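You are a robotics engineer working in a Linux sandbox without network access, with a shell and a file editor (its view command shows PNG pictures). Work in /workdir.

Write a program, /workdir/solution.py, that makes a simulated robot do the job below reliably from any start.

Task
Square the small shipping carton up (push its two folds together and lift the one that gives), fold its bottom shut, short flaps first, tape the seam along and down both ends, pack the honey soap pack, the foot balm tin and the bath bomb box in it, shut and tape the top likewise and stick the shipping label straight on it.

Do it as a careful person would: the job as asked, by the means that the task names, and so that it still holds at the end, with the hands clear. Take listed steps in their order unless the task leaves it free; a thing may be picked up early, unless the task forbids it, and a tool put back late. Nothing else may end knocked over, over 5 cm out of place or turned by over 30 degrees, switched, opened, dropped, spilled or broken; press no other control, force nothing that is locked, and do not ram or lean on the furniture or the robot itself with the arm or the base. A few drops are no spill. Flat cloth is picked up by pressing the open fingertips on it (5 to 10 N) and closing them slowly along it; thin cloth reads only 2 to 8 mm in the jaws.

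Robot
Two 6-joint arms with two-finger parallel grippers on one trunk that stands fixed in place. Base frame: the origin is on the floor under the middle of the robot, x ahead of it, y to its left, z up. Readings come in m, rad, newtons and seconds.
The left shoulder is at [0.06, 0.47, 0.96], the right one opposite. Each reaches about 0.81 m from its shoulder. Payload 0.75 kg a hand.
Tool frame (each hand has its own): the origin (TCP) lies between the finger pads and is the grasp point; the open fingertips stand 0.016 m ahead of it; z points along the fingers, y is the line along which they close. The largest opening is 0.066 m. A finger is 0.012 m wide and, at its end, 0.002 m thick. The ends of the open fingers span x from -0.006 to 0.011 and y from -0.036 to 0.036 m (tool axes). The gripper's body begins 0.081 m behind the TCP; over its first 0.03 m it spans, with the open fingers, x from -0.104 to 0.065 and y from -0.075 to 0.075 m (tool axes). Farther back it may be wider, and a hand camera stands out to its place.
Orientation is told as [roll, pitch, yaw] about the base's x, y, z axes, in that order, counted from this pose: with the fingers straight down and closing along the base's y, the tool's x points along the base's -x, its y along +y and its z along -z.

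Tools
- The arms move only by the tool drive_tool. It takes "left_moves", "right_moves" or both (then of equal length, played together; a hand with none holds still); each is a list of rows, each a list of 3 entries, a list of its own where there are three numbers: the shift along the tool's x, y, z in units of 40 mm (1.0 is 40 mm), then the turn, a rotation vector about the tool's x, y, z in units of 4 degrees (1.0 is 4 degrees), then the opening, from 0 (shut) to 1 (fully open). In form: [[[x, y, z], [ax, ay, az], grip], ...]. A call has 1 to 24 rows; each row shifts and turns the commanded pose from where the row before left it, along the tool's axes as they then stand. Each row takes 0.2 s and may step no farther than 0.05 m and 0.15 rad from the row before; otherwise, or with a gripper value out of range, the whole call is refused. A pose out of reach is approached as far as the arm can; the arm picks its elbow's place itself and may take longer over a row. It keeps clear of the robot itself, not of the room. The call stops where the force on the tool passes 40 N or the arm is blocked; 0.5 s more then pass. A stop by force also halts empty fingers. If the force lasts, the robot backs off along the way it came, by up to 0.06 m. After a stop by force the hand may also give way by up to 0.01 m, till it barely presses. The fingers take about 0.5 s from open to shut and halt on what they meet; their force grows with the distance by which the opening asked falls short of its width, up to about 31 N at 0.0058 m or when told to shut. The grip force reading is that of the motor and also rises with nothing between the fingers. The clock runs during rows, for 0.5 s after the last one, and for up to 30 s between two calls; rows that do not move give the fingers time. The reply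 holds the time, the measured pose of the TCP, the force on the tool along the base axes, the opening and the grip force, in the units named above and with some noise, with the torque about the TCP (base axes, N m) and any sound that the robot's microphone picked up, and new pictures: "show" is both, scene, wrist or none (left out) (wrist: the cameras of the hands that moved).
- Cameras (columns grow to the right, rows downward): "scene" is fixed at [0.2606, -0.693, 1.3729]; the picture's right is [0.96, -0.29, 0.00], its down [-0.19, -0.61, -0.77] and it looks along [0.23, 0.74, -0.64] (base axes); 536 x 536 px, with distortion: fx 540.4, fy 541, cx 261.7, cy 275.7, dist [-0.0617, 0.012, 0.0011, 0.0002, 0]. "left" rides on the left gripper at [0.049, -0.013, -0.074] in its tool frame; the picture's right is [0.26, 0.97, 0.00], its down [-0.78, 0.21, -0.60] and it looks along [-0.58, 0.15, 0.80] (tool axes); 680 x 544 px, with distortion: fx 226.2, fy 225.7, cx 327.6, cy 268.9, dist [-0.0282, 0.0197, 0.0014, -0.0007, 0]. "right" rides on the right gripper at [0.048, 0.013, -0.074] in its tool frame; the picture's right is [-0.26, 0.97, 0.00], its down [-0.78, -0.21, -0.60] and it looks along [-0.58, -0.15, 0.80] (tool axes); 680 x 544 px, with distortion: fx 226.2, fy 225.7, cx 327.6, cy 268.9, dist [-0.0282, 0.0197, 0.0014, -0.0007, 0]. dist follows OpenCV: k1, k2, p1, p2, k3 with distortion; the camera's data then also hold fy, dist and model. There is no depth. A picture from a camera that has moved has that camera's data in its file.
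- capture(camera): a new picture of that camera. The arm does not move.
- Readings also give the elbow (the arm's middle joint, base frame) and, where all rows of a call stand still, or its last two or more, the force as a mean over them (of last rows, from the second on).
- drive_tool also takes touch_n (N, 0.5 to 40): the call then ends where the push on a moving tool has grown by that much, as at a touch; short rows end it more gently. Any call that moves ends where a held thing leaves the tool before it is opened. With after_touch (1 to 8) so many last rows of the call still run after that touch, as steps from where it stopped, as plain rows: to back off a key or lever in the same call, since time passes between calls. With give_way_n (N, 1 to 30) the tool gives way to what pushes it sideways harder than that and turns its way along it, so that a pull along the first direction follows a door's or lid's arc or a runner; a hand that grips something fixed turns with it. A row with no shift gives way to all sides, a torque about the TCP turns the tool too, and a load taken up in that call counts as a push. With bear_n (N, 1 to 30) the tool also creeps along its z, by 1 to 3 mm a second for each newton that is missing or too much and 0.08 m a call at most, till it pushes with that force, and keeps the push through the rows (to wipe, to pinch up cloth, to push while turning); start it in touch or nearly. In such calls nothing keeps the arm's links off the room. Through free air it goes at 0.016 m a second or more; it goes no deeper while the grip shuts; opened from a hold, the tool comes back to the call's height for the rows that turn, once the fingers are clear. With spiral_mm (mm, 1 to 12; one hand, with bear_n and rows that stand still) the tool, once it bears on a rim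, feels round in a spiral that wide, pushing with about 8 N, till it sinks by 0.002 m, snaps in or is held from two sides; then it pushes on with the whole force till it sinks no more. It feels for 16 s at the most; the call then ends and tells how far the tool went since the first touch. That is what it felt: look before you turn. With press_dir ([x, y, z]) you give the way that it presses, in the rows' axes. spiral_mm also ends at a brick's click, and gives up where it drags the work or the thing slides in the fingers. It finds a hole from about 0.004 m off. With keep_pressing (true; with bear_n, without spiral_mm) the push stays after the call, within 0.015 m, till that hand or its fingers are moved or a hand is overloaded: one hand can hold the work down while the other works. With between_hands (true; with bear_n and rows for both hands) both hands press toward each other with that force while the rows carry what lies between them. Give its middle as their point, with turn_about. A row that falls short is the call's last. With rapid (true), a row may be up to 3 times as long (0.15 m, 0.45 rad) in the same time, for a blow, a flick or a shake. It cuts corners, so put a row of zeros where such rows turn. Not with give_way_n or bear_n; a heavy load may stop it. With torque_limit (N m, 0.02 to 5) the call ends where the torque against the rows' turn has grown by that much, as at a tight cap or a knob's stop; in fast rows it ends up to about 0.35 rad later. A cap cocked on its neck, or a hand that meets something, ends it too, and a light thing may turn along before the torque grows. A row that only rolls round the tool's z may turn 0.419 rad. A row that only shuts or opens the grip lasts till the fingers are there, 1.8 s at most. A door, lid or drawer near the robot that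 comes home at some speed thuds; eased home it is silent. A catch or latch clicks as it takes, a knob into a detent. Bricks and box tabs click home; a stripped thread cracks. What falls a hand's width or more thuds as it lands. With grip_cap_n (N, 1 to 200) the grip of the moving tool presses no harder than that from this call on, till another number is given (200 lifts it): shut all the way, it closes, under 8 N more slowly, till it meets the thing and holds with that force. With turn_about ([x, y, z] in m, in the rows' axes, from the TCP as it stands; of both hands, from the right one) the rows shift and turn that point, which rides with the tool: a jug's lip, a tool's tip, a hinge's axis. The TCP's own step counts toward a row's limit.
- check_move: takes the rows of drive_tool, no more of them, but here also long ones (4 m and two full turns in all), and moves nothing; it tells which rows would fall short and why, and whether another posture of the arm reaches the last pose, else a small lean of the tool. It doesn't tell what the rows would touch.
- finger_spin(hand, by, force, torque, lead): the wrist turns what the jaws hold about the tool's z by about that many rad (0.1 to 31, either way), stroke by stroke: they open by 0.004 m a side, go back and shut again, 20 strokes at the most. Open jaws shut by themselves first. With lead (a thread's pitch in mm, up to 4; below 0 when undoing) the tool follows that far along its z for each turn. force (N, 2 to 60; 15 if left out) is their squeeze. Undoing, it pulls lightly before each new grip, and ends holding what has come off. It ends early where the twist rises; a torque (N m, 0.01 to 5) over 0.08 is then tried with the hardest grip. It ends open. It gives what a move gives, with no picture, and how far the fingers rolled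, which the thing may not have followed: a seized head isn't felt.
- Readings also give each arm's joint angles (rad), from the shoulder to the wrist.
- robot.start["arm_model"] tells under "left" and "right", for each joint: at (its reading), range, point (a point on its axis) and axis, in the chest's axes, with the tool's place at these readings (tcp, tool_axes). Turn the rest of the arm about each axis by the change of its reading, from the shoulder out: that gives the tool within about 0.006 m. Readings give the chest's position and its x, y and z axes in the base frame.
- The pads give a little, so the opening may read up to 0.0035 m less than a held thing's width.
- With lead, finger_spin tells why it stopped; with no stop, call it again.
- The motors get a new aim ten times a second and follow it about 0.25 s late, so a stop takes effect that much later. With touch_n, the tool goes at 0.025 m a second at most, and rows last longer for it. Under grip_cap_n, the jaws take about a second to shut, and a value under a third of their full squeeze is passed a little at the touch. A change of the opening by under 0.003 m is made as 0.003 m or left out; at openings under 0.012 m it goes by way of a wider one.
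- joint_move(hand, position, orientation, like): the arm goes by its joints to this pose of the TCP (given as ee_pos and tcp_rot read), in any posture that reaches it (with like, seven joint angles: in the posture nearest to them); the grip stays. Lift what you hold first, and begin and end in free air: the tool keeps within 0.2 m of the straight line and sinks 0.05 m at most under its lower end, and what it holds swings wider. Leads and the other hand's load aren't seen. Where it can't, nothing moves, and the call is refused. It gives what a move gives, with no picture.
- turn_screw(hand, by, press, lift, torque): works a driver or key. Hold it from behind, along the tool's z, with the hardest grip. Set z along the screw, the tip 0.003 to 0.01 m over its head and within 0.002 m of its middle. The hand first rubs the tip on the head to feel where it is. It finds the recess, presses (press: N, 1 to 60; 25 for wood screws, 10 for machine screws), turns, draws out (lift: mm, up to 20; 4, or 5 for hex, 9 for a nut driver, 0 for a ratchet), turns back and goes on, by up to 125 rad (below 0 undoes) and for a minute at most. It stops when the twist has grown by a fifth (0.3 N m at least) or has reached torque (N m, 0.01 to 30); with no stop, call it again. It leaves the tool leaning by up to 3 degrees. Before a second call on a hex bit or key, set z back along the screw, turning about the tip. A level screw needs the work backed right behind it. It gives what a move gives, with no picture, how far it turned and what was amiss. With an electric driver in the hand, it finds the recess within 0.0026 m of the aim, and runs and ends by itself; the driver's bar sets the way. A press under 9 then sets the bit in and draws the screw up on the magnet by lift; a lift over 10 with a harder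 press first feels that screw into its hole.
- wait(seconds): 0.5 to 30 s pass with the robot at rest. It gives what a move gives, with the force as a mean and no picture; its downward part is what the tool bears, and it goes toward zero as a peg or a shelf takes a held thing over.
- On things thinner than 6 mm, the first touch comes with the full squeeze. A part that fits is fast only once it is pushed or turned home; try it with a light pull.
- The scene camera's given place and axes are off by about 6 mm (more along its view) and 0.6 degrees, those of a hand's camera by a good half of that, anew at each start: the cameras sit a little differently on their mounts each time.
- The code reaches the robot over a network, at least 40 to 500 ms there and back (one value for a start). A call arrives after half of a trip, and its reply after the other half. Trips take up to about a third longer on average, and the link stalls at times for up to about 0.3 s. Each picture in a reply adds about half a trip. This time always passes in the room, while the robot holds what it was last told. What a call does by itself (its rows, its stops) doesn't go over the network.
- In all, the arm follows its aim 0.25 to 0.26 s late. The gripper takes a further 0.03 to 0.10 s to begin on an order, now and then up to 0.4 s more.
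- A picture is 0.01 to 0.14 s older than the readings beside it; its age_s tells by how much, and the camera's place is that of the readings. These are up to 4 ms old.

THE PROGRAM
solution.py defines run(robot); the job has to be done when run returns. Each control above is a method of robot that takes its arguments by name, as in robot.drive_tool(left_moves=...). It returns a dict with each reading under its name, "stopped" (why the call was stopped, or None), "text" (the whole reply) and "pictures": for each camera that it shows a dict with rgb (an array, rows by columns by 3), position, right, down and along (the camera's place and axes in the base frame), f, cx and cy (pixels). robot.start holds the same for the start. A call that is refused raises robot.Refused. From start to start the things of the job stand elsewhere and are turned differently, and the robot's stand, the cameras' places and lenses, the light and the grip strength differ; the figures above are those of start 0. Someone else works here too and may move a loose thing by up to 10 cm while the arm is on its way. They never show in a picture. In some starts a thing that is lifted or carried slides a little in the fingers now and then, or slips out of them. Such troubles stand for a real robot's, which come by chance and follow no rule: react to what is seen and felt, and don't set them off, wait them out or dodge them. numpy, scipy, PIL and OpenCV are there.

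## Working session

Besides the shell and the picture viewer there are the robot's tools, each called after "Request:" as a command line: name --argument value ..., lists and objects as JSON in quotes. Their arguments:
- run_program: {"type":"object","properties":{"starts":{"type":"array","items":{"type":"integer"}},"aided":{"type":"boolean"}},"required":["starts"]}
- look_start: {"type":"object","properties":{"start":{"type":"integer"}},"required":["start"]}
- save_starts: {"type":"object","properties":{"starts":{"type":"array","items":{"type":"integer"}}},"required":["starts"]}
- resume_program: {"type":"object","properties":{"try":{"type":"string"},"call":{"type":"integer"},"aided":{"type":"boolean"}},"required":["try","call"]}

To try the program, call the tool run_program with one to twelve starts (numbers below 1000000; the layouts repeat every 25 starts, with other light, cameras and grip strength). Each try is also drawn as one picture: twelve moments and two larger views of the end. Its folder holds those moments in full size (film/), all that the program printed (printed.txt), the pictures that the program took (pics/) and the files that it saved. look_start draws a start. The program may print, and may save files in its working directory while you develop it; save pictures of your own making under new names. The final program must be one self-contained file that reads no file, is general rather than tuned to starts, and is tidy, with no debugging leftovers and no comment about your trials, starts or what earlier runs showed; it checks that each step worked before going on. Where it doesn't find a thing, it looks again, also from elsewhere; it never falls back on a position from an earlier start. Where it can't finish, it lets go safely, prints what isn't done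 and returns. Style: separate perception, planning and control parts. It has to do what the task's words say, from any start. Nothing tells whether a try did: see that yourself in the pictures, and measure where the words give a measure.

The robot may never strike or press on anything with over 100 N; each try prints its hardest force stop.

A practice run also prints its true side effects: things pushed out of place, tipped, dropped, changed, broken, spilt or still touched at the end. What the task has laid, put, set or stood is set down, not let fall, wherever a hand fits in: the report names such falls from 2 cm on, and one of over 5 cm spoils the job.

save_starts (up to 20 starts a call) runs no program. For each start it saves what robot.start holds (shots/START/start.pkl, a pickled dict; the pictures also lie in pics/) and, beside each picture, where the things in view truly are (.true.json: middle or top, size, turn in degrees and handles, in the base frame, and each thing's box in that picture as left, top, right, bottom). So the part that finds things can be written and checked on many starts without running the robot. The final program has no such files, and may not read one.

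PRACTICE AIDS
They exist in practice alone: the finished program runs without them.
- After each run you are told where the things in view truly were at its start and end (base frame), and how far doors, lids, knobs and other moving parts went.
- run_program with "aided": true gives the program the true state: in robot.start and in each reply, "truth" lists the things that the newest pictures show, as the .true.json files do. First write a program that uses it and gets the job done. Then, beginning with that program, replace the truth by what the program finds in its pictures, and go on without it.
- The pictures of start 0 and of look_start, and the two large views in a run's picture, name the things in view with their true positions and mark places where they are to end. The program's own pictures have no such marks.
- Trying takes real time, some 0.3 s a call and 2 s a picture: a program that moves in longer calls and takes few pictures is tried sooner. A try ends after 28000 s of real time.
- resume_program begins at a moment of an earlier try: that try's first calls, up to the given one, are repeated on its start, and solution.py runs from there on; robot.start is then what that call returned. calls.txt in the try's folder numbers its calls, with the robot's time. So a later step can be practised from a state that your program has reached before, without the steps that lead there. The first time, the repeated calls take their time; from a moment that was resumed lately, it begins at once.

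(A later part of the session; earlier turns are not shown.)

View /tmp/m1.png

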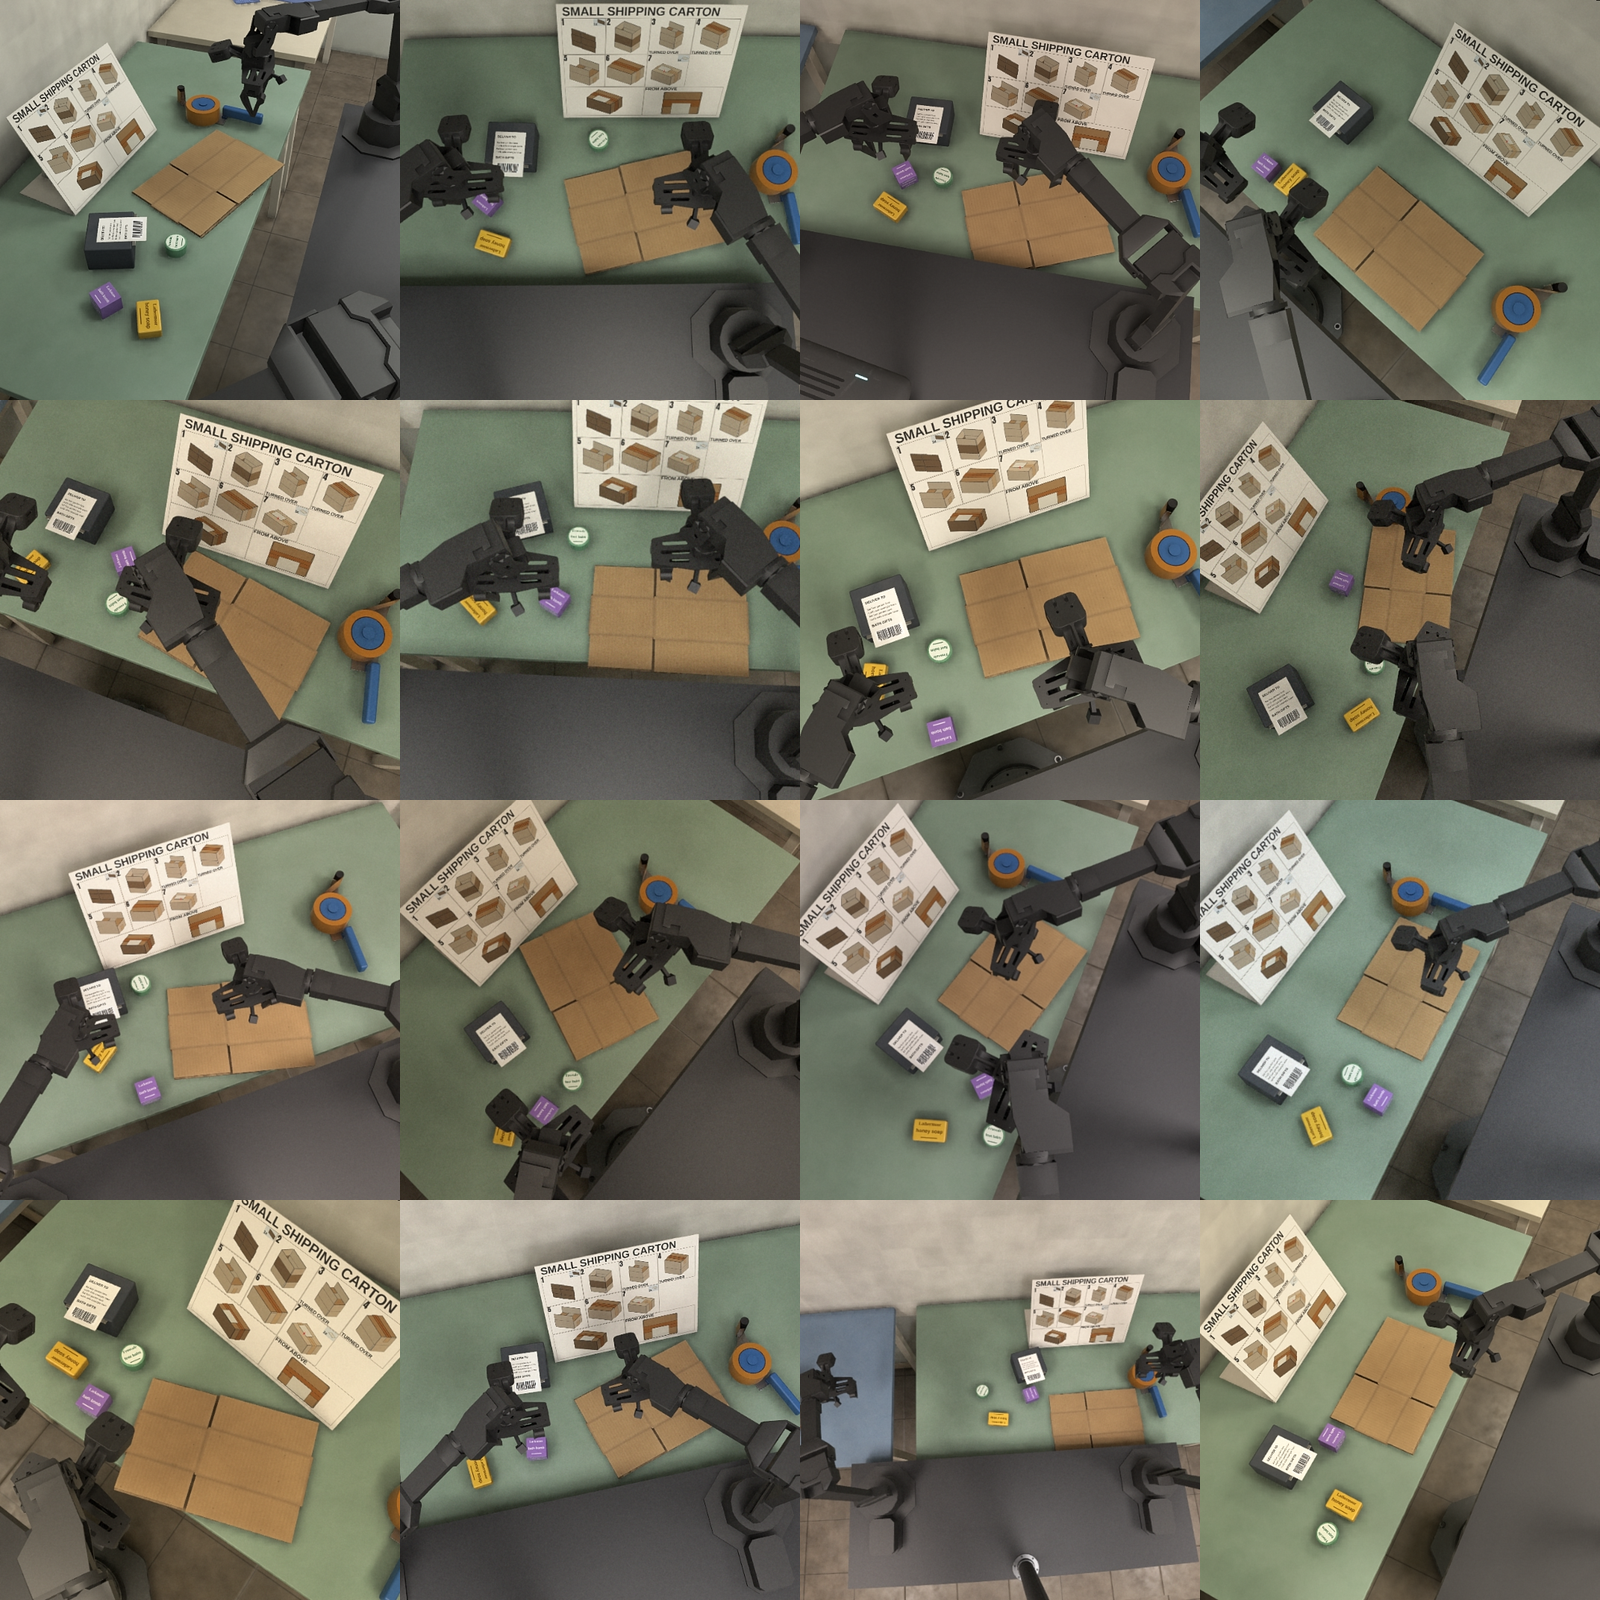

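```bash
mkdir -p /workdir/dev; cd /workdir; cat > dev/lib0.py <<'E'
import numpy as np, time, os, sys, json, pickle
from scipy.spatial.transform import Rotation as Rot
R0=np.diag([-1.,1.,-1.])
def rot(v): return Rot.from_rotvec(v).as_matrix()
def rv(R): return Rot.from_matrix(R).as_rotvec()
def rpy(a): return Rot.from_euler('xyz',a).as_matrix()@R0
def unit(v):
    v=np.asarray(v,float); return v/np.linalg.norm(v)
def frame(z,x=None,y=None):
    z=unit(z)
    if x is not None:
        x=np.asarray(x,float); x=unit(x-z*(x@z)); y=np.cross(z,x)
    else:
        y=np.asarray(y,float); y=unit(y-z*(y@z)); x=np.cross(y,z)
    return np.stack([x,y,z],1)
class Bot:
    def __init__(s,robot):
        s.r=robot; s.last=robot.start
        s.cmd={h:s.meas(h) for h in ('left','right')}
        s.g={'left':1.,'right':1.}
    def meas(s,h): return np.array(s.last[h+'_ee_pos']),rpy(s.last[h+'_tcp_rot'])
    def go(s,step=0.03,astep=0.12,hold=0,kw={},**tg):
        n=1
        for h,t in tg.items():
            p,R=s.cmd[h]
            n=max(n,int(np.ceil(np.linalg.norm(np.array(t[0])-p)/step)),int(np.ceil(np.linalg.norm(rv(R.T@t[1]))/astep)))
        rows={}
        for h,t in tg.items():
            p,R=s.cmd[h]; w=rv(R.T@t[1]); d=(np.array(t[0])-p)/n
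            if len(t)>2: s.g[h]=t[2]
            rows[h]=[]
            for i in range(n):
                Ri=R@rot(w*i/n)
                rows[h].append([(Ri.T@d/0.04).tolist(),(np.degrees(w/n)/4).tolist(),s.g[h]])
            rows[h]+=[[[0,0,0],[0,0,0],s.g[h]]]*hold
            s.cmd[h]=(np.array(t[0],float),t[1])
        for i in range(0,n+hold,24):
            s.last=s.r.drive_tool(**{h+'_moves':r[i:i+24] for h,r in rows.items()},**kw)
            if s.last['stopped']: print('STOP',s.last['stopped']); break
        for h in tg:
            p,R=s.meas(h)
            print(h,'t=%.1f'%s.last['time'],'cmd',s.cmd[h][0].round(4),'err mm',((p-s.cmd[h][0])*1e3).round(1),'deg',np.degrees(rv(R@s.cmd[h][1].T)).round(1),'F',s.last[h+'_ft_force'],'q',s.last[h+'_joint angles'])
        return s.last
E
cat > solution.py <<'E'
import os,sys,time
print(os.getcwd(), os.listdir('.'), __file__ if '__file__' in globals() else None)
sys.path.insert(0,'/workdir/dev')
from lib0 import *
def run(robot):
    print([a for a in dir(robot) if not a.startswith('_')])
    b=Bot(robot)
    print(robot.start.keys())
    for i in range(3):
        t=time.time(); r=b.go(right=b.cmd['right']); print(time.time()-t)
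    print(r['text']); print(r.keys())
    D=rpy([0,0,0])
    b.go(right=([0.42,-0.556,1.0],rpy([0,0.5,0])))
    t=time.time(); r=robot.capture(camera='right'); print(time.time()-t, r['text'], r.keys())
    print(json.dumps(r.get('truth')))
    b.go(right=([0.50,-0.556,0.88],rpy([0,0.6,0])))
    robot.capture(camera='right')
    b.go(right=([0.52,-0.556,0.85],rpy([0,0.0,0])))
    robot.capture(camera='right')
    b.go(right=([0.6,-0.29,0.98],rpy([0,-0.3,0])))
    robot.capture(camera='right')
    r=robot.capture(camera='scene')
    print(json.dumps(r.get('truth')))
    print(robot.check_move(right_moves=[[[0,0,-10],[0,0,0],1]]))
E
```

```text
(no output)
```

Request:
run_program --starts '[3]' --aided true

```text
start 3: the program ran to its end; ended at 14 s after 13 calls; force stops 0; side effects: none; picture: runs/004_start3/film.png
truly, at the start (base frame, m): small shipping carton middle [0.489, -0.165, 0.742], turned -86.0 degrees; honey soap pack middle [0.432, 0.169, 0.754], turned 175.0 degrees; small shipping carton inside top [0.444, -0.168, 0.818], turned -86.0 degrees; foot balm tin middle [0.309, 0.027, 0.756], turned 12.0 degrees; bath bomb box middle [0.416, 0.016, 0.761], turned 128.0 degrees; shipping label middle [0.641, 0.1, 0.815], turned -63.0 degrees; small shipping carton back wall middle [0.499, -0.315, 0.751], turned to 178.0 degrees (shut 90.0, open 0.0); small shipping carton back bottom flap middle [0.41, -0.32, 0.751], turned to 0.0 degrees (shut 90.0, open 0.0); small shipping carton back top flap middle [0.587, -0.309, 0.751], turned to 0.0 degrees (shut 90.0, open 0.0); small shipping carton front bottom flap middle [0.4, -0.171, 0.742], turned to 0.0 degrees (shut 90.0, open 0.0); small shipping carton left wall middle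 [0.487, -0.13, 0.748], turned to 2.0 degrees (shut 90.0, open 0.0); small shipping carton left bottom flap middle [0.402, -0.136, 0.748], turned to 0.0 degrees (shut 90.0, open 0.0); small shipping carton front top flap middle [0.578, -0.159, 0.742], turned to 0.0 degrees (shut 90.0, open 0.0); blue tape gun middle [0.506, -0.556, 0.769], turned -4.0 degrees; small shipping carton left top flap middle [0.571, -0.124, 0.748], turned to 0.0 degrees (shut 90.0, open 0.0); leaflet middle [0.803, -0.29, 0.873], turned -85.0 degrees
truly, at the end (base frame, m): small shipping carton middle [0.489, -0.165, 0.742], turned -86.0 degrees; honey soap pack middle [0.432, 0.169, 0.754], turned 175.0 degrees; small shipping carton inside top [0.444, -0.168, 0.818], turned -86.0 degrees; foot balm tin middle [0.309, 0.027, 0.756], turned 12.0 degrees; bath bomb box middle [0.416, 0.016, 0.761], turned 128.0 degrees; shipping label middle [0.641, 0.1, 0.815], turned -63.0 degrees; small shipping carton back top flap middle [0.587, -0.309, 0.751], turned to 0.0 degrees (shut 90.0, open 0.0); leaflet middle [0.803, -0.29, 0.873], turned -85.0 degrees; small shipping carton back wall middle [0.499, -0.315, 0.751], turned to 178.0 degrees (shut 90.0, open 0.0); small shipping carton front top flap middle [0.578, -0.159, 0.742], turned to 0.0 degrees (shut 90.0, open 0.0); small shipping carton left top flap middle [0.571, -0.124, 0.748], turned to 0.0 degrees (shut 90.0, open 0.0); small shipping carton back bottom flap middle [0.41, -0.32, 0.751], turned to 0.0 degrees (shut 90.0, open 0.0); small shipping carton left wall middle [0.487, -0.13, 0.748], turned to 2.0 degrees (shut 90.0, open 0.0); small shipping carton front bottom flap middle [0.4, -0.171, 0.742], turned to 0.0 degrees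 (shut 90.0, open 0.0); small shipping carton left bottom flap middle [0.402, -0.136, 0.748], turned to 0.0 degrees (shut 90.0, open 0.0); blue tape gun middle [0.506, -0.556, 0.769], turned -4.0 degrees
truly, parts that move: small shipping carton back wall turns from 90 (shut) to 0 (open) degrees: 178 at the start, 178 to 178 on the way, 178 at the end; small shipping carton back bottom flap turns from 90 (shut) to 0 (open) degrees: 0 at the start, 0 to 0 on the way, 0 at the end; small shipping carton back top flap turns from 90 (shut) to 0 (open) degrees: 0 at the start, 0 to 0 on the way, 0 at the end; small shipping carton front bottom flap turns from 90 (shut) to 0 (open) degrees: 0 at the start, 0 to 0 on the way, 0 at the end; small shipping carton left wall turns from 90 (shut) to 0 (open) degrees: 2 at the start, 2 to 2 on the way, 2 at the end; small shipping carton left bottom flap turns from 90 (shut) to 0 (open) degrees: 0 at the start, 0 to 0 on the way, 0 at the end; small shipping carton front top flap turns from 90 (shut) to 0 (open) degrees: 0 at the start, 0 to 0 on the way, 0 at the end; small shipping carton left top flap turns from 90 (shut) to 0 (open) degrees: 0 at the start, 0 to 0 on the way, 0 at the end
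], 'yaw': 12.0, 'tilt': 0, 'foot_top_z': [0.74, 0.771]}, {'name': 'bath bomb box', 'centre': [0.416, 0.016, 0.761], 'size': [0.052, 0.052, 0.042], 'yaw': 128.0, 'tilt': 0, 'foot_top_z': [0.74, 0.782]}, {'name': 'shipping label', 'centre': [0.641, 0.1, 0.815], 'size': [0.076, 0.114, 0.0], 'yaw': -63.0, 'tilt': 0, 'foot_top_z': [0.814, 0.816]}, {'name': 'small shipping carton back top flap', 'centre': [0.587, -0.309, 0.751], 'handles': [[0.617, -0.307, 0.751]], 'moves': 'turns', 'axis': [-0.07, 1.0, 0.0], 'pivot': [0.549, -0.311, 0.751], 'now': 0.0, 'shut_open': [90.0, 0.0]}, {'name': 'leaflet', 'centre': [0.803, -0.29, 0.873], 'size': [0.42, 0.193, 0.265], 'yaw': -85.0, 'tilt': 0, 'foot_top_z': [0.74, 1.005]}, {'name': 'small shipping carton back wall', 'centre': [0.499, -0.315, 0.751], 'moves': 'turns', 'axis': [-1.0, -0.07, 0.0], 'pivot': [0.506, -0.424, 0.749], 'now': 178.0, 'shut_open': [90.0, 0.0]}, {'name': 'small shipping carton front top flap', 'centre': [0.578, -0.159, 0.742], 'handles': [[0.607, -0.157, 0.742]], 'moves': 'turns', 'axis': [0.07, -1.0, 0.0], 'pivot': [0.539, -0.162, 0.742], 'now': 0.0, 'shut_open': [90.0, 0.0]}, {'name': 'small shipping carton left top flap', 'centre': [0.571, -0.124, 0.748], 'handles': [[0.601, -0.122, 0.748]], 'moves': 'turns', 'axis': [-0.07, 1.0, -0.03], 'pivot': [0.533, -0.127, 0.748], 'now': 0.0, 'shut_open': [90.0, 0.0]}, {'name': 'small shipping carton back bottom flap', 'centre': [0.41, -0.32, 0.751], 'handles': [[0.383, -0.358, 0.751]], 'moves': 'turns', 'axis': [0.07, -1.0, 0.0], 'pivot': [0.448, -0.318, 0.751], 'now': 0.0, 'shut_open': [90.0, 0.0]}, {'name': 'small shipping carton left wall', 'centre': [0.487, -0.13, 0.748], 'moves': 'turns', 'axis': [-1.0, -0.07, 0.0], 'pivot': [0.492, -0.205, 0.749], 'now': 2.0, 'shut_open':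 [90.0, 0.0]}, {'name': 'small shipping carton front bottom flap', 'centre': [0.4, -0.171, 0.742], 'handles': [[0.368, -0.137, 0.742]], 'moves': 'turns', 'axis': [-0.07, 1.0, 0.0], 'pivot': [0.438, -0.168, 0.742], 'now': 0.0, 'shut_open': [90.0, 0.0]}, {'name': 'small shipping carton left bottom flap', 'centre': [0.402, -0.136, 0.748], 'handles': [[0.374, -0.161, 0.749]], 'moves': 'turns', 'axis': [0.07, -1.0, 0.03], 'pivot': [0.44, -0.133, 0.748], 'now': 0.0, 'shut_open': [90.0, 0.0]}, {'name': 'blue tape gun', 'centre': [0.506, -0.556, 0.769], 'size': [0.307, 0.125, 0.058], 'yaw': -4.0, 'tilt': 0, 'foot_top_z': [0.74, 0.798], 'handles': [[0.411, -0.567, 0.769]]}], 'pictures': {}}
```

```bash
cd /workdir/runs/004_start3; ls -R . | head -50; cut -c1-330 printed.txt; cat calls.txt | cut -c1-200
```

```text
.:
calls.txt
film
film.png
pics
printed.txt
solution.py

./film:
00_0s.png
01_0s.png
02_5s.png
03_5s.png
04_5s.png
05_13s.png
06_13s.png
07_14s.png
08_14s.png
09_14s.png
10_14s.png
11_14s.png

./pics:
000_left.json
000_left.png
000_right.json
000_right.png
000_scene.json
000_scene.png
006_right.json
006_right.png
008_right.json
008_right.png
010_right.json
010_right.png
013_right.json
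013_right.png
014_scene.json
014_scene.png
/workdir/runs/004_start3 ['.link', 'solution.py', 'printed.txt', 'pics'] solution.py
['Refused', 'start']
dict_keys(['stopped', 'text', 'time', 'left_ee_pos', 'left_tcp_rot', 'left_ft_force', 'left_moment', 'left_grip_width', 'left_grasp_force', 'left_joint angles', 'left_elbow', 'right_ee_pos', 'right_tcp_rot', 'right_ft_force', 'right_moment', 'right_grip_width', 'right_grasp_force', 'right_joint angles', 'right_elbow', 'chest pos
right t=0.9 cmd [ 0.4617 -0.3305  0.9922] err mm [0.2 0.1 0. ] deg [ 0.  -0.1 -0. ] F [1.1, 0.2, 1.2] q [0.333, 0.253, 0.0, 1.466, 0.0, 1.443, 0.33]
0.7752628326416016
right t=1.9 cmd [ 0.4617 -0.3305  0.9922] err mm [0.2 0.1 0. ] deg [ 0.  -0.1 -0. ] F [0.4, 0.3, 0.3] q [0.333, 0.253, 0.0, 1.466, 0.0, 1.443, 0.33]
1.0600202083587646
right t=2.9 cmd [ 0.4617 -0.3305  0.9922] err mm [0.2 0.1 0. ] deg [ 0.  -0.1 -0. ] F [0.4, 0.2, 0.6] q [0.333, 0.253, 0.0, 1.466, 0.0, 1.443, 0.33]
0.7862300872802734
time: 2.9
left_ee_pos: [0.2844, 0.0532, 1.066]
left_tcp_rot: [0.017, 0.007, -0.005]
left_ft_force: [0.3, -1.0, -0.2]
left_mean force: [0.66, -0.8, 0.61]
left_moment: [0.05, -0.02, 0.02]
left_grip_width: 0.0659
left_grasp_force: 0.1
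left_joint angles: [1.077, 0.449, 0.0, 0.918, -0.002, 1.796, 1.072]
left_elbow: [0.147, 0.308, 1.205]
right_ee_pos: [0.4619, -0.3304, 0.9922]
right_tcp_rot: [-0.005, 0.018, 0.004]
right_ft_force: [0.4, 0.2, 0.6]
right_mean force: [0.9, 0.48, 0.37]
right_moment: [-0.04, 0.05, 0.02]
right_grip_width: 0.0659
right_grasp_force: 0.0
right_joint angles: [0.333, 0.253, 0.0, 1.466, 0.0, 1.443, 0.33]
right_elbow: [0.1852, -0.427, 1.2359]
right joints allow a turn about the tool's z of: [2.618, -3.316]
chest position: [-0.0, -0.0, 0.96]
chest axes: [[1.0, 0.0, 0.0], [0.0, 1.0, 0.0], [0.0, 0.0, 1.0]]
dict_keys(['stopped', 'text', 'time', 'left_ee_pos', 'left_tcp_rot', 'left_ft_force', 'left_mean force', 'left_moment', 'left_grip_width', 'left_grasp_force', 'left_joint angles', 'left_elbow', 'right_ee_pos', 'right_tcp_rot', 'right_ft_force', 'right_mean force', 'right_moment', 'right_grip_width', 'right_grasp_force', 'right_j
right t=5.2 cmd [ 0.42  -0.556  1.   ] err mm [-1.   2.6 -0.7] deg [ 0.5 -0.2 -0.3] F [-3.2, 0.8, -1.4] q [-0.187, 0.374, 0.0, 1.339, -0.084, 1.918, -0.192]
2.2718803882598877 taken dict_keys(['stopped', 'text', 'taken', 'truth', 'pictures'])
[{"name": "small shipping carton", "centre": [0.489, -0.165, 0.742], "size": [0.22, 0.101, 0.004], "yaw": -86.0, "tilt": 0, "foot_top_z": [0.74, 0.743]}, {"name": "honey soap pack", "centre": [0.432, 0.169, 0.754], "size": [0.08, 0.05, 0.028], "yaw": 175.0, "tilt": 0, "foot_top_z": [0.74, 0.768]}, {"name": "small shipping carton
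right t=7.4 cmd [ 0.5   -0.556  0.88 ] err mm [-0.1 -0.8  1.5] deg [ 0.8  0.  -0.1] F [-4.5, 0.4, -0.5] q [-0.161, 0.864, 0.0, 0.922, -0.084, 1.953, -0.171]
right t=9.6 cmd [ 0.52  -0.556  0.85 ] err mm [ 0.9  3.7 -6.3] deg [0.6 0.9 0.1] F [3.2, -0.3, -0.6] q [-0.18, 0.548, 0.0, 1.515, 0.007, 1.096, -0.185]
right t=13.0 cmd [ 0.6  -0.29  0.98] err mm [-1.5 -0.3 -1.2] deg [-0.1  0.4  0.1] F [-3.8, -0.4, -1.3] q [0.358, 0.578, 0.0, 1.025, -0.108, 1.267, 0.374]
[{"name": "small shipping carton", "centre": [0.489, -0.165, 0.742], "size": [0.22, 0.101, 0.004], "yaw": -86.0, "tilt": 0, "foot_top_z": [0.74, 0.743]}, {"name": "honey soap pack", "centre": [0.432, 0.169, 0.754], "size": [0.08, 0.05, 0.028], "yaw": 175.0, "tilt": 0, "foot_top_z": [0.74, 0.768]}, {"name": "small shipping carton
{'stopped': None, 'text': 'right hand would fall short: row 1 (row 1: the arm is stretched; short by 0.209 m and 0.0 rad; no clear posture reaches the last pose from here)', 'right hand would fall short': 'row 1 (row 1: the arm is stretched; short by 0.209 m and 0.0 rad; no clear posture reaches the last pose from here)', 'truth
1 0.9 s drive_tool
2 1.9 s drive_tool
3 2.9 s drive_tool
4 5.2 s drive_tool
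5 5.5 s capture
6 7.4 s drive_tool
7 7.7 s capture
8 9.6 s drive_tool
9 9.8 s capture
10 13.0 s drive_tool
11 13.2 s capture
12 13.7 s capture
13 14.0 s check_move
```

```bash
cd /workdir; cat > dev/mont.py <<'E'
import sys
from PIL import Image, ImageDraw
# usage: mont.py out cols width files...
out,cols,w=sys.argv[1],int(sys.argv[2]),int(sys.argv[3]); fs=sys.argv[4:]
ims=[]
for f in fs:
    crop=None
    if ':' in f: f,c=f.split(':'); crop=tuple(map(int,c.split(',')))
    im=Image.open(f).convert('RGB')
    if crop: im=im.crop(crop)
    im=im.resize((w,int(im.height*w/im.width)),Image.LANCZOS)
    ImageDraw.Draw(im).text((2,2),f.split('/')[-1],fill=(255,255,0))
    ims.append(im)
h=max(i.height for i in ims)
W=Image.new('RGB',(w*cols,h*((len(ims)+cols-1)//cols)))
for i,im in enumerate(ims): W.paste(im,(w*(i%cols),h*(i//cols)))
W.save(out)
E
P=runs/004_start3/pics; python3 dev/mont.py /tmp/a.png 2 800 $P/006_right.png $P/008_right.png $P/010_right.png $P/013_right.png; python3 -c "
from PIL import Image
print(Image.open('runs/004_start3/film.png').size, Image.open('runs/004_start3/film/05_13s.png').size)"
```

```text
(1280, 1000) (640, 400)
```

View /tmp/a.png

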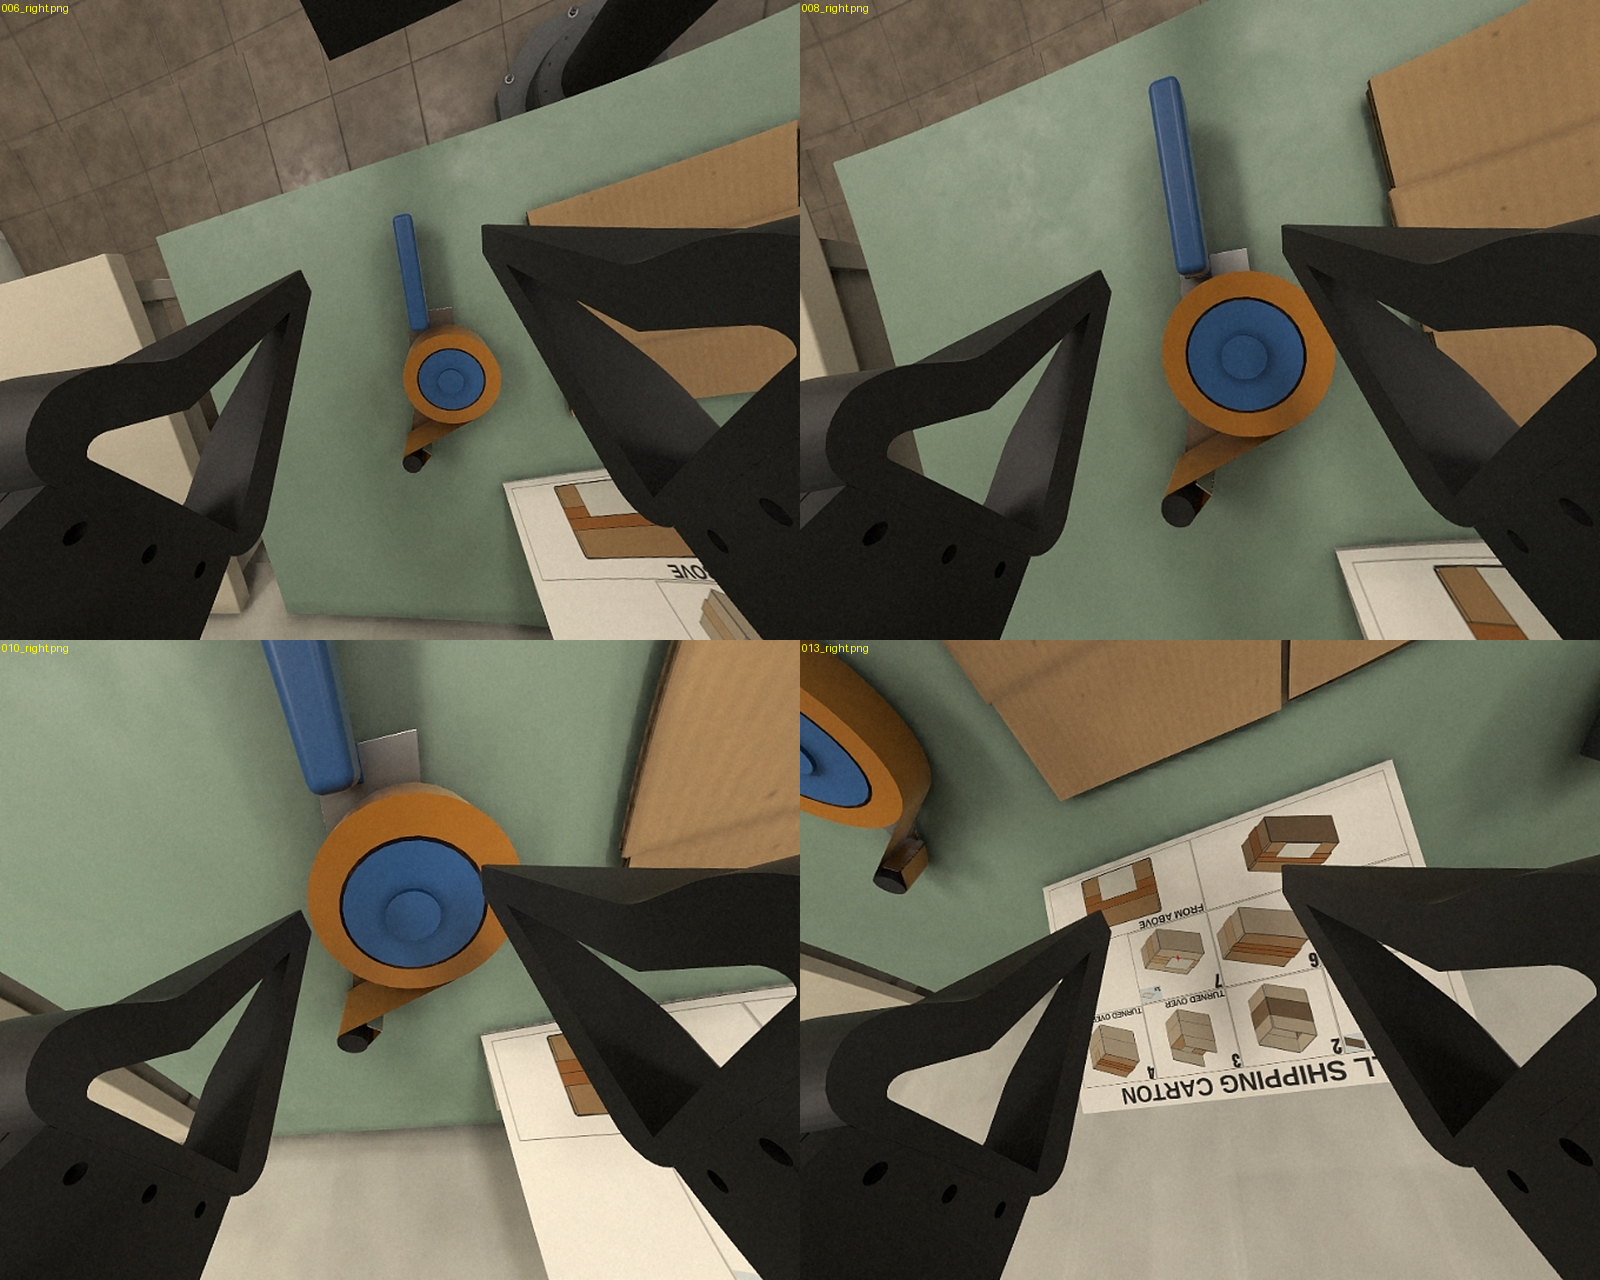

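View /workdir/runs/004_start3/film.png

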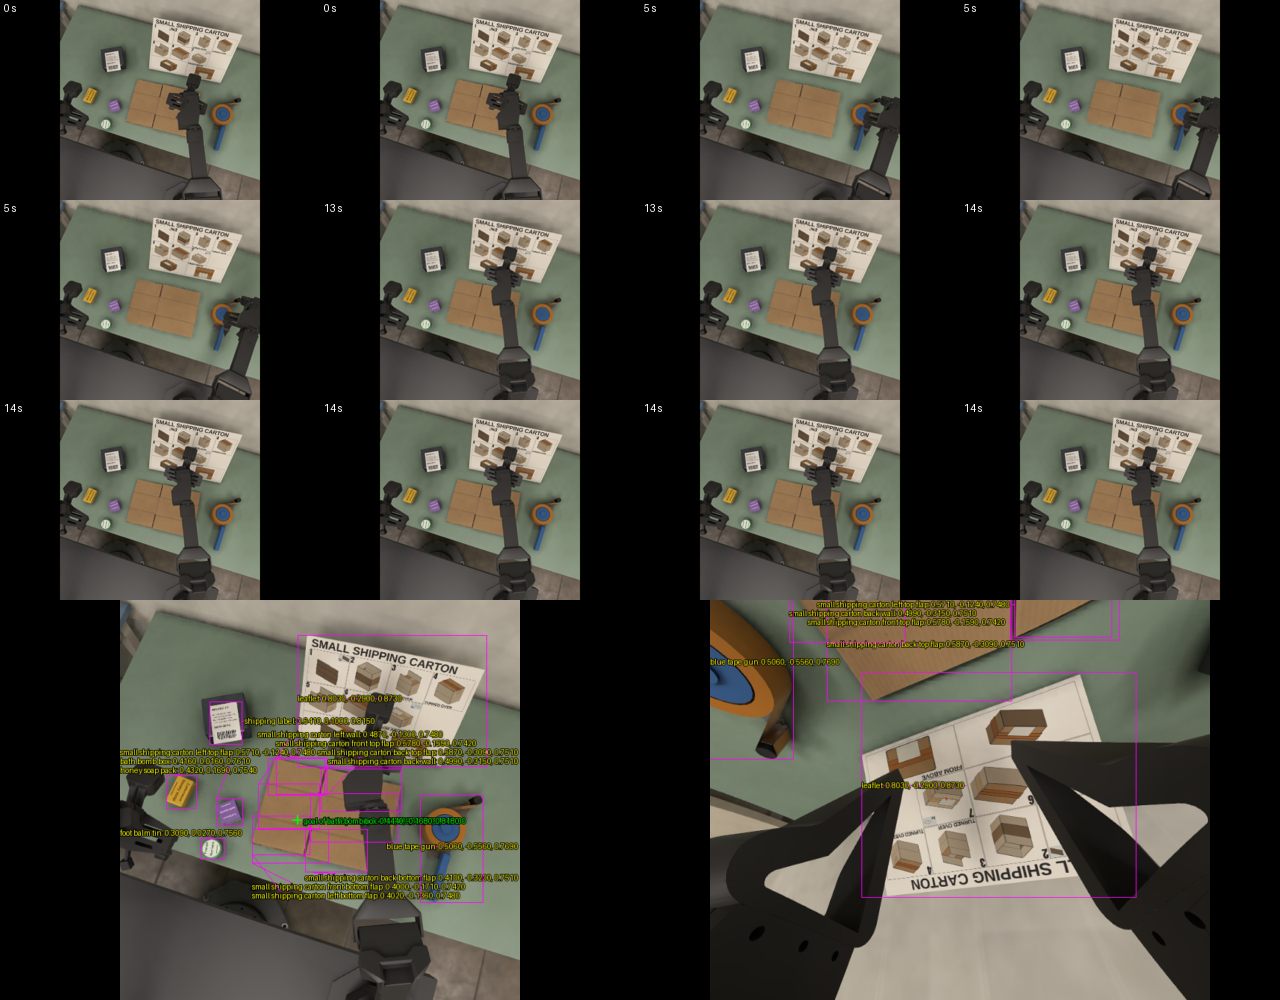

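```bash
cd /workdir; python3 - <<'E'
import pickle,sys
sys.path.insert(0,'dev')
from lib0 import *
np.set_printoptions(precision=4,suppress=True)
for s in (0,5):
  d=pickle.load(open(f'shots/{s}/start.pkl','rb'))
  for h in ('left','right'):
    m=d['arm_model'][h]
    R=np.eye(3);t=np.zeros(3)
    print(s,h)
    for i in range(7):
        if i==2: continue
        a=np.array(m['axis'][i]);p=np.array(m['point'][i])
        print(i,R@a,R@p+t)
        Ri=rot(-unit(a)*m['at'][i]); ti=p-Ri@p
        t=R@ti+t; R=R@Ri
    print('tcp',R@np.array(m['tcp'])+t,(R@np.array(m['tool_axes']).T).T.round(3).tolist())
E
```

```text
0 left
0 [ 0.  0. -1.] [ 0.06   0.47  -0.048]
1 [-0.      1.0001  0.    ] [0.06 0.47 0.  ]
3 [-0.      1.0001  0.    ] [0.1196 0.47   0.3   ]
4 [-0.0001  0.     -1.    ] [0.1196 0.4699 0.5   ]
5 [ 0.  1. -0.] [0.1196 0.47   0.6   ]
6 [-0.0002 -0.0001 -1.    ] [0.1197 0.47   0.7047]
tcp [0.1196 0.47   0.7997] [[1.0, -0.001, 0.001], [0.001, 1.0, -0.0], [-0.001, 0.0, 1.0]]
0 right
0 [0. 0. 1.] [ 0.06   -0.47   -0.0481]
1 [-0.  1.  0.] [ 0.06 -0.47  0.  ]
3 [-0.  1. -0.] [ 0.1196 -0.47    0.3   ]
4 [-0.      0.0001  1.    ] [ 0.1196 -0.47    0.5   ]
5 [-0.0001  1.     -0.0001] [ 0.1196 -0.47    0.6   ]
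6 [ 0.0001 -0.      1.    ] [ 0.1196 -0.4699  0.7048]
tcp [ 0.1195 -0.47    0.7998] [[1.0, 0.001, 0.001], [-0.001, 1.0, -0.0], [-0.001, -0.0, 1.0]]
5 left
0 [ 0.  0. -1.] [ 0.06   0.47  -0.048]
1 [0.0001 1.     0.    ] [0.06 0.47 0.  ]
3 [ 0.0001  1.     -0.    ] [0.1196 0.47   0.3   ]
4 [-0.0001 -0.     -1.0001] [0.1196 0.47   0.5   ]
5 [0.0001 1.     0.    ] [0.1196 0.4699 0.6   ]
6 [-0.0001 -0.     -1.    ] [0.1196 0.4699 0.7049]
tcp [0.1194 0.47   0.7998] [[1.0, -0.001, 0.001], [0.001, 1.0, 0.0], [-0.001, 0.0, 1.0]]
5 right
0 [0. 0. 1.] [ 0.06  -0.47  -0.048]
1 [0. 1. 0.] [ 0.06 -0.47  0.  ]
3 [ 0.  1. -0.] [ 0.1196 -0.47    0.3   ]
4 [-0. -0.  1.] [ 0.1196 -0.47    0.5   ]
5 [-0.  1.  0.] [ 0.1195 -0.4701  0.6   ]
6 [ 0.0001 -0.      1.    ] [ 0.1195 -0.47    0.7048]
tcp [ 0.1194 -0.47    0.7997] [[1.0, 0.001, 0.001], [-0.001, 1.0, 0.0], [-0.001, -0.0, 1.0]]
```

```bash
cd /workdir; cat >> dev/lib0.py <<'E'
SIGN={'left':-1,'right':1}
LO=np.array([-3.05433,-1.81514,0.03491,-3.05433,-1.8326,-3.05433]); HI=np.array([3.05433,1.22173,3.10669,3.05433,2.19911,3.05433])
def Rz(a): c,s=np.cos(a),np.sin(a); return np.array([[c,-s,0],[s,c,0],[0,0,1.]])
def Ry(a): c,s=np.cos(a),np.sin(a); return np.array([[c,0,s],[0,1.,0],[-s,0,c]])
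def Rx(a): c,s=np.cos(a),np.sin(a); return np.array([[1.,0,0],[0,c,-s],[0,s,c]])
def shoulder(h): return np.array([0.06,-0.47*SIGN[h],0.96])
def fk(h,q):
    s=SIGN[h]; A=Rz(s*q[0]); B=A@Ry(q[1]+q[2])
    w=shoulder(h)+A@Ry(q[1])@[0.0596,0,0.3]+B@[0,0,0.3]
    R=B@Rz(s*q[3])@Ry(q[4])@Rz(s*q[5])
    return w+0.2*R[:,2],R
def ik_all(h,p,R):
    s=SIGN[h]; w=np.asarray(p)-0.2*R[:,2]-shoulder(h)
    a=np.arctan2(w[1],w[0]); r=np.hypot(w[0],w[1]); d=np.hypot(r,w[2])
    L1=np.hypot(.0596,.3);L2=.3; off=np.arctan2(.0596,.3)
    c=(d*d-L1*L1-L2*L2)/(2*L1*L2)
    if abs(c)>1: return []
    e=np.arccos(c); q2=e+off
    q1=np.arctan2(r,w[2])-np.arctan2(L2*np.sin(e),L1+L2*np.cos(e))-off
    M=(Rz(a)@Ry(q1+q2)).T@R
    out=[]
    for sg in (1,-1):
        b=sg*np.arccos(np.clip(M[2,2],-1,1))
        q3=np.arctan2(sg*M[1,2],sg*M[0,2]); q5=np.arctan2(sg*M[2,1],-sg*M[2,0])
        q=np.array([s*a,q1,q2,s*q3,b,s*q5])
        if (q>=LO).all() and (q<=HI).all(): out.append(q)
    return out
def q6(r,h): q=r[h+'_joint angles']; return np.array([q[0],q[1],q[3],q[4],q[5],q[6]])
def q7(q): return [float(x) for x in (q[0],q[1],0,q[2],q[3],q[4],q[5])]
CAMP={'left':np.array([0.049,-0.013,-0.074]),'right':np.array([0.048,0.013,-0.074])}
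CAMZ={'left':unit([-0.58,0.15,0.80]),'right':unit([-0.58,-0.15,0.80])}
def to_rpy(R): return Rot.from_matrix(R@R0.T).as_euler('xyz').tolist()
def jmove(b,h,p,R,like=None):
    kw={} if like is None else {'like':q7(like)}
    b.last=b.r.joint_move(hand=h,position=[float(x) for x in p],orientation=to_rpy(R),**kw)
    b.cmd[h]=(np.array(p,float),R)
    pm,Rm=b.meas(h)
    print('J',h,'t=%.1f'%b.last['time'],b.last['stopped'],'err mm',((pm-p)*1e3).round(1),'deg',np.degrees(rv(Rm@R.T)).round(1),b.last[h+'_joint angles'])
def truth(r):
    return {t['name'].replace('small shipping carton','C').strip():t for t in r.get('truth',[])}
E
cat > solution.py <<'E'
import os,sys,time
sys.path.insert(0,'/workdir/dev')
from lib0 import *
def run(robot):
    b=Bot(robot)
    b.go(right=([0.50,-0.556,1.0],rpy([0,0.0,0])))
    # camera right above the nose
    for k,(p,R) in enumerate([([0.635,-0.60,0.83],rpy([0,0.12,0])),([0.64,-0.57,0.83],rpy([0,-0.3,0])),([0.64,-0.56,0.83],rpy([0,-0.3,0])@Rz(1.57)),([0.62,-0.53,0.80],rpy([0,-0.3,0])@Rz(1.57)),([0.62,-0.53,0.87],rpy([0,-0.3,0])@Rz(1.57)),([0.66,-0.585,0.84],rpy([0,-0.5,0])@Rz(2.9)),([0.63,-0.62,0.83],rpy([0,-0.3,0])@Rz(-1.57))]):
        print(ik_all('right',p,R))
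        if k==6: b.go(right=([0.63,-0.62,0.86],rpy([0,-0.3,0])))
        if k==3: continue
        b.go(right=(p,R),astep=0.14)
        robot.capture(camera='right')
E
```

```text
(no output)
```

Request:
run_program --starts '[3]'

```text
start 3: the program ran to its end; ended at 26 s after 15 calls; force stops 0; side effects: none; picture: runs/005_start3/film.png
truly, at the start (base frame, m): small shipping carton middle [0.489, -0.165, 0.742], turned -86.0 degrees; honey soap pack middle [0.432, 0.169, 0.754], turned 175.0 degrees; small shipping carton inside top [0.444, -0.168, 0.818], turned -86.0 degrees; foot balm tin middle [0.309, 0.027, 0.756], turned 12.0 degrees; bath bomb box middle [0.416, 0.016, 0.761], turned 128.0 degrees; shipping label middle [0.641, 0.1, 0.815], turned -63.0 degrees; small shipping carton back wall middle [0.499, -0.315, 0.751], turned to 178.0 degrees (shut 90.0, open 0.0); small shipping carton back bottom flap middle [0.41, -0.32, 0.751], turned to 0.0 degrees (shut 90.0, open 0.0); small shipping carton back top flap middle [0.587, -0.309, 0.751], turned to 0.0 degrees (shut 90.0, open 0.0); small shipping carton front bottom flap middle [0.4, -0.171, 0.742], turned to 0.0 degrees (shut 90.0, open 0.0); small shipping carton left wall middle [0.487, -0.13, 0.748], turned to 2.0 degrees (shut 90.0, open 0.0); small shipping carton left bottom flap middle [0.402, -0.136, 0.748], turned to 0.0 degrees (shut 90.0, open 0.0); small shipping carton front top flap middle [0.578, -0.159, 0.742], turned to 0.0 degrees (shut 90.0, open 0.0); blue tape gun middle [0.506, -0.556, 0.769], turned -4.0 degrees; small shipping carton left top flap middle [0.571, -0.124, 0.748], turned to 0.0 degrees (shut 90.0, open 0.0); leaflet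 middle [0.803, -0.29, 0.873], turned -85.0 degrees
truly, at the end (base frame, m): small shipping carton middle [0.489, -0.165, 0.742], turned -86.0 degrees; honey soap pack middle [0.432, 0.169, 0.754], turned 175.0 degrees; small shipping carton inside top [0.444, -0.168, 0.818], turned -86.0 degrees; foot balm tin middle [0.309, 0.027, 0.756], turned 12.0 degrees; bath bomb box middle [0.416, 0.016, 0.761], turned 128.0 degrees; shipping label middle [0.641, 0.1, 0.815], turned -63.0 degrees; blue tape gun middle [0.506, -0.556, 0.769], turned -4.0 degrees; small shipping carton right top flap middle [0.586, -0.344, 0.744], turned to -0.0 degrees (shut 90.0, open 0.0); small shipping carton right wall middle [0.501, -0.35, 0.744], turned to 2.0 degrees (shut 90.0, open 0.0); small shipping carton back top flap middle [0.587, -0.309, 0.751], turned to 0.0 degrees (shut 90.0, open 0.0); small shipping carton back wall middle [0.499, -0.315, 0.751], turned to 178.0 degrees (shut 90.0, open 0.0); leaflet middle [0.803, -0.29, 0.873], turned -85.0 degrees; small shipping carton back bottom flap middle [0.41, -0.32, 0.751], turned to 0.0 degrees (shut 90.0, open 0.0); small shipping carton left bottom flap middle [0.402, -0.136, 0.748], turned to 0.0 degrees (shut 90.0, open 0.0); small shipping carton front bottom flap middle [0.4, -0.171, 0.742], turned to 0.0 degrees (shut 90.0, open 0.0); small shipping carton left wall middle [0.487, -0.13, 0.748], turned to 2.0 degrees (shut 90.0, open 0.0)
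truly, parts that move: small shipping carton back wall turns from 90 (shut) to 0 (open) degrees: 178 at the start, 178 to 178 on the way, 178 at the end; small shipping carton back bottom flap turns from 90 (shut) to 0 (open) degrees: 0 at the start, 0 to 0 on the way, 0 at the end; small shipping carton back top flap turns from 90 (shut) to 0 (open) degrees: 0 at the start, 0 to 0 on the way, 0 at the end; small shipping carton front bottom flap turns from 90 (shut) to 0 (open) degrees: 0 at the start, 0 to 0 on the way, 0 at the end; small shipping carton left wall turns from 90 (shut) to 0 (open) degrees: 2 at the start, 2 to 2 on the way, 2 at the end; small shipping carton left bottom flap turns from 90 (shut) to 0 (open) degrees: 0 at the start, 0 to 0 on the way, 0 at the end; small shipping carton front top flap turns from 90 (shut) to 0 (open) degrees: 0 at the start, 0 to 0 on the way, 0 at the end; small shipping carton left top flap turns from 90 (shut) to 0 (open) degrees: 0 at the start, 0 to 0 on the way, 0 at the end
right t=2.3 cmd [ 0.5   -0.556  1.   ] err mm [-3.   1.4 -1.6] deg [ 0.5  0.2 -0.5] F [-2.3, 0.6, 0.0] q [-0.195, 0.309, 0.0, 1.361, 0.009, 1.478, -0.188]
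[]
right t=4.8 cmd [ 0.635 -0.6    0.83 ] err mm [-11.6  10.4   5.2] deg [ 0.8  0.1 -0.3] F [0.7, 0.6, 0.3] q [-0.206, 1.199, 0.0, 0.305, -0.01, 1.761, -0.204]
[array([-0.18966929,  0.77290752,  1.18078984,  0.07151705,  0.89421608,
       -0.22621218])]
right t=6.7 cmd [ 0.64 -0.57  0.83] err mm [-11.5   4.1   8.4] deg [ 0.5 -0.2 -0.4] F [3.4, -0.3, 0.7] q [-0.188, 0.717, 0.0, 1.257, 0.08, 0.873, -0.225]
[array([-0.17109007,  0.76641081,  1.19316674,  0.0649429 ,  0.88717587,
        1.36535985])]
right t=10.2 cmd [ 0.64 -0.56  0.83] err mm [-12.8   4.5   8.2] deg [ 0.5 -0.2  0.2] F [1.8, 0.1, -0.3] q [-0.171, 0.707, 0.0, 1.276, 0.08, 0.862, 1.354]
[array([-0.11921732,  0.73549192,  1.36427783,  0.05189392,  0.74449931,
        1.41788038])]
[array([-0.11921732,  0.62662778,  1.30881308,  0.04458072,  0.90863901,
        1.42863991])]
right t=11.8 cmd [ 0.62 -0.53  0.87] err mm [-10.2   4.3   6.5] deg [ 0.6 -0.3  0.1] F [2.9, -0.6, 0.3] q [-0.119, 0.581, 0.0, 1.37, 0.059, 0.89, 1.421]
[array([-0.22428458,  0.73471366,  1.27370447,  0.17680281,  0.65133223,
        2.56126961]), array([-0.22428458,  0.73471366,  1.27370447, -2.96478985, -0.65133223,
       -0.58032305])]
right t=15.0 cmd [ 0.66  -0.585  0.84 ] err mm [-14.8   8.7  15.1] deg [ 0.4 -0.5  0.7] F [-1.9, 0.9, 0.1] q [-0.22, 0.656, 0.0, 1.368, 0.202, 0.628, 2.536]
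[array([-0.28557665,  0.78042725,  1.1664486 ,  0.1057341 ,  0.90890807,
       -1.90859764]), array([-0.28557665,  0.78042725,  1.1664486 , -3.03585856, -0.90890807,
        1.23299501])]
right t=21.9 cmd [ 0.63 -0.62  0.86] err mm [-12.    5.6   6.2] deg [ 1.  -0.3 -0.7] F [3.4, -1.0, -0.1] q [-0.288, 0.684, 0.0, 1.218, 0.122, 0.953, -0.33]
right t=25.1 cmd [ 0.63 -0.62  0.83] err mm [-9.7  4.1 18.7] deg [ 0.4 -1.4 -0.6] F [0.4, -1.1, 0.3] q [-0.288, 0.703, 0.0, 1.25, 0.12, 0.881, -1.908]
```

```bash
cd /workdir; P=runs/005_start3/pics; ls $P | grep png; python3 dev/mont.py /tmp/a.png 3 530 $(for f in $(ls $P/*right.png | tail -6); do echo $f:150,100,510,460; done)
```

```text
000_left.png
000_right.png
000_scene.png
003_right.png
006_right.png
009_right.png
011_right.png
013_right.png
019_right.png
```

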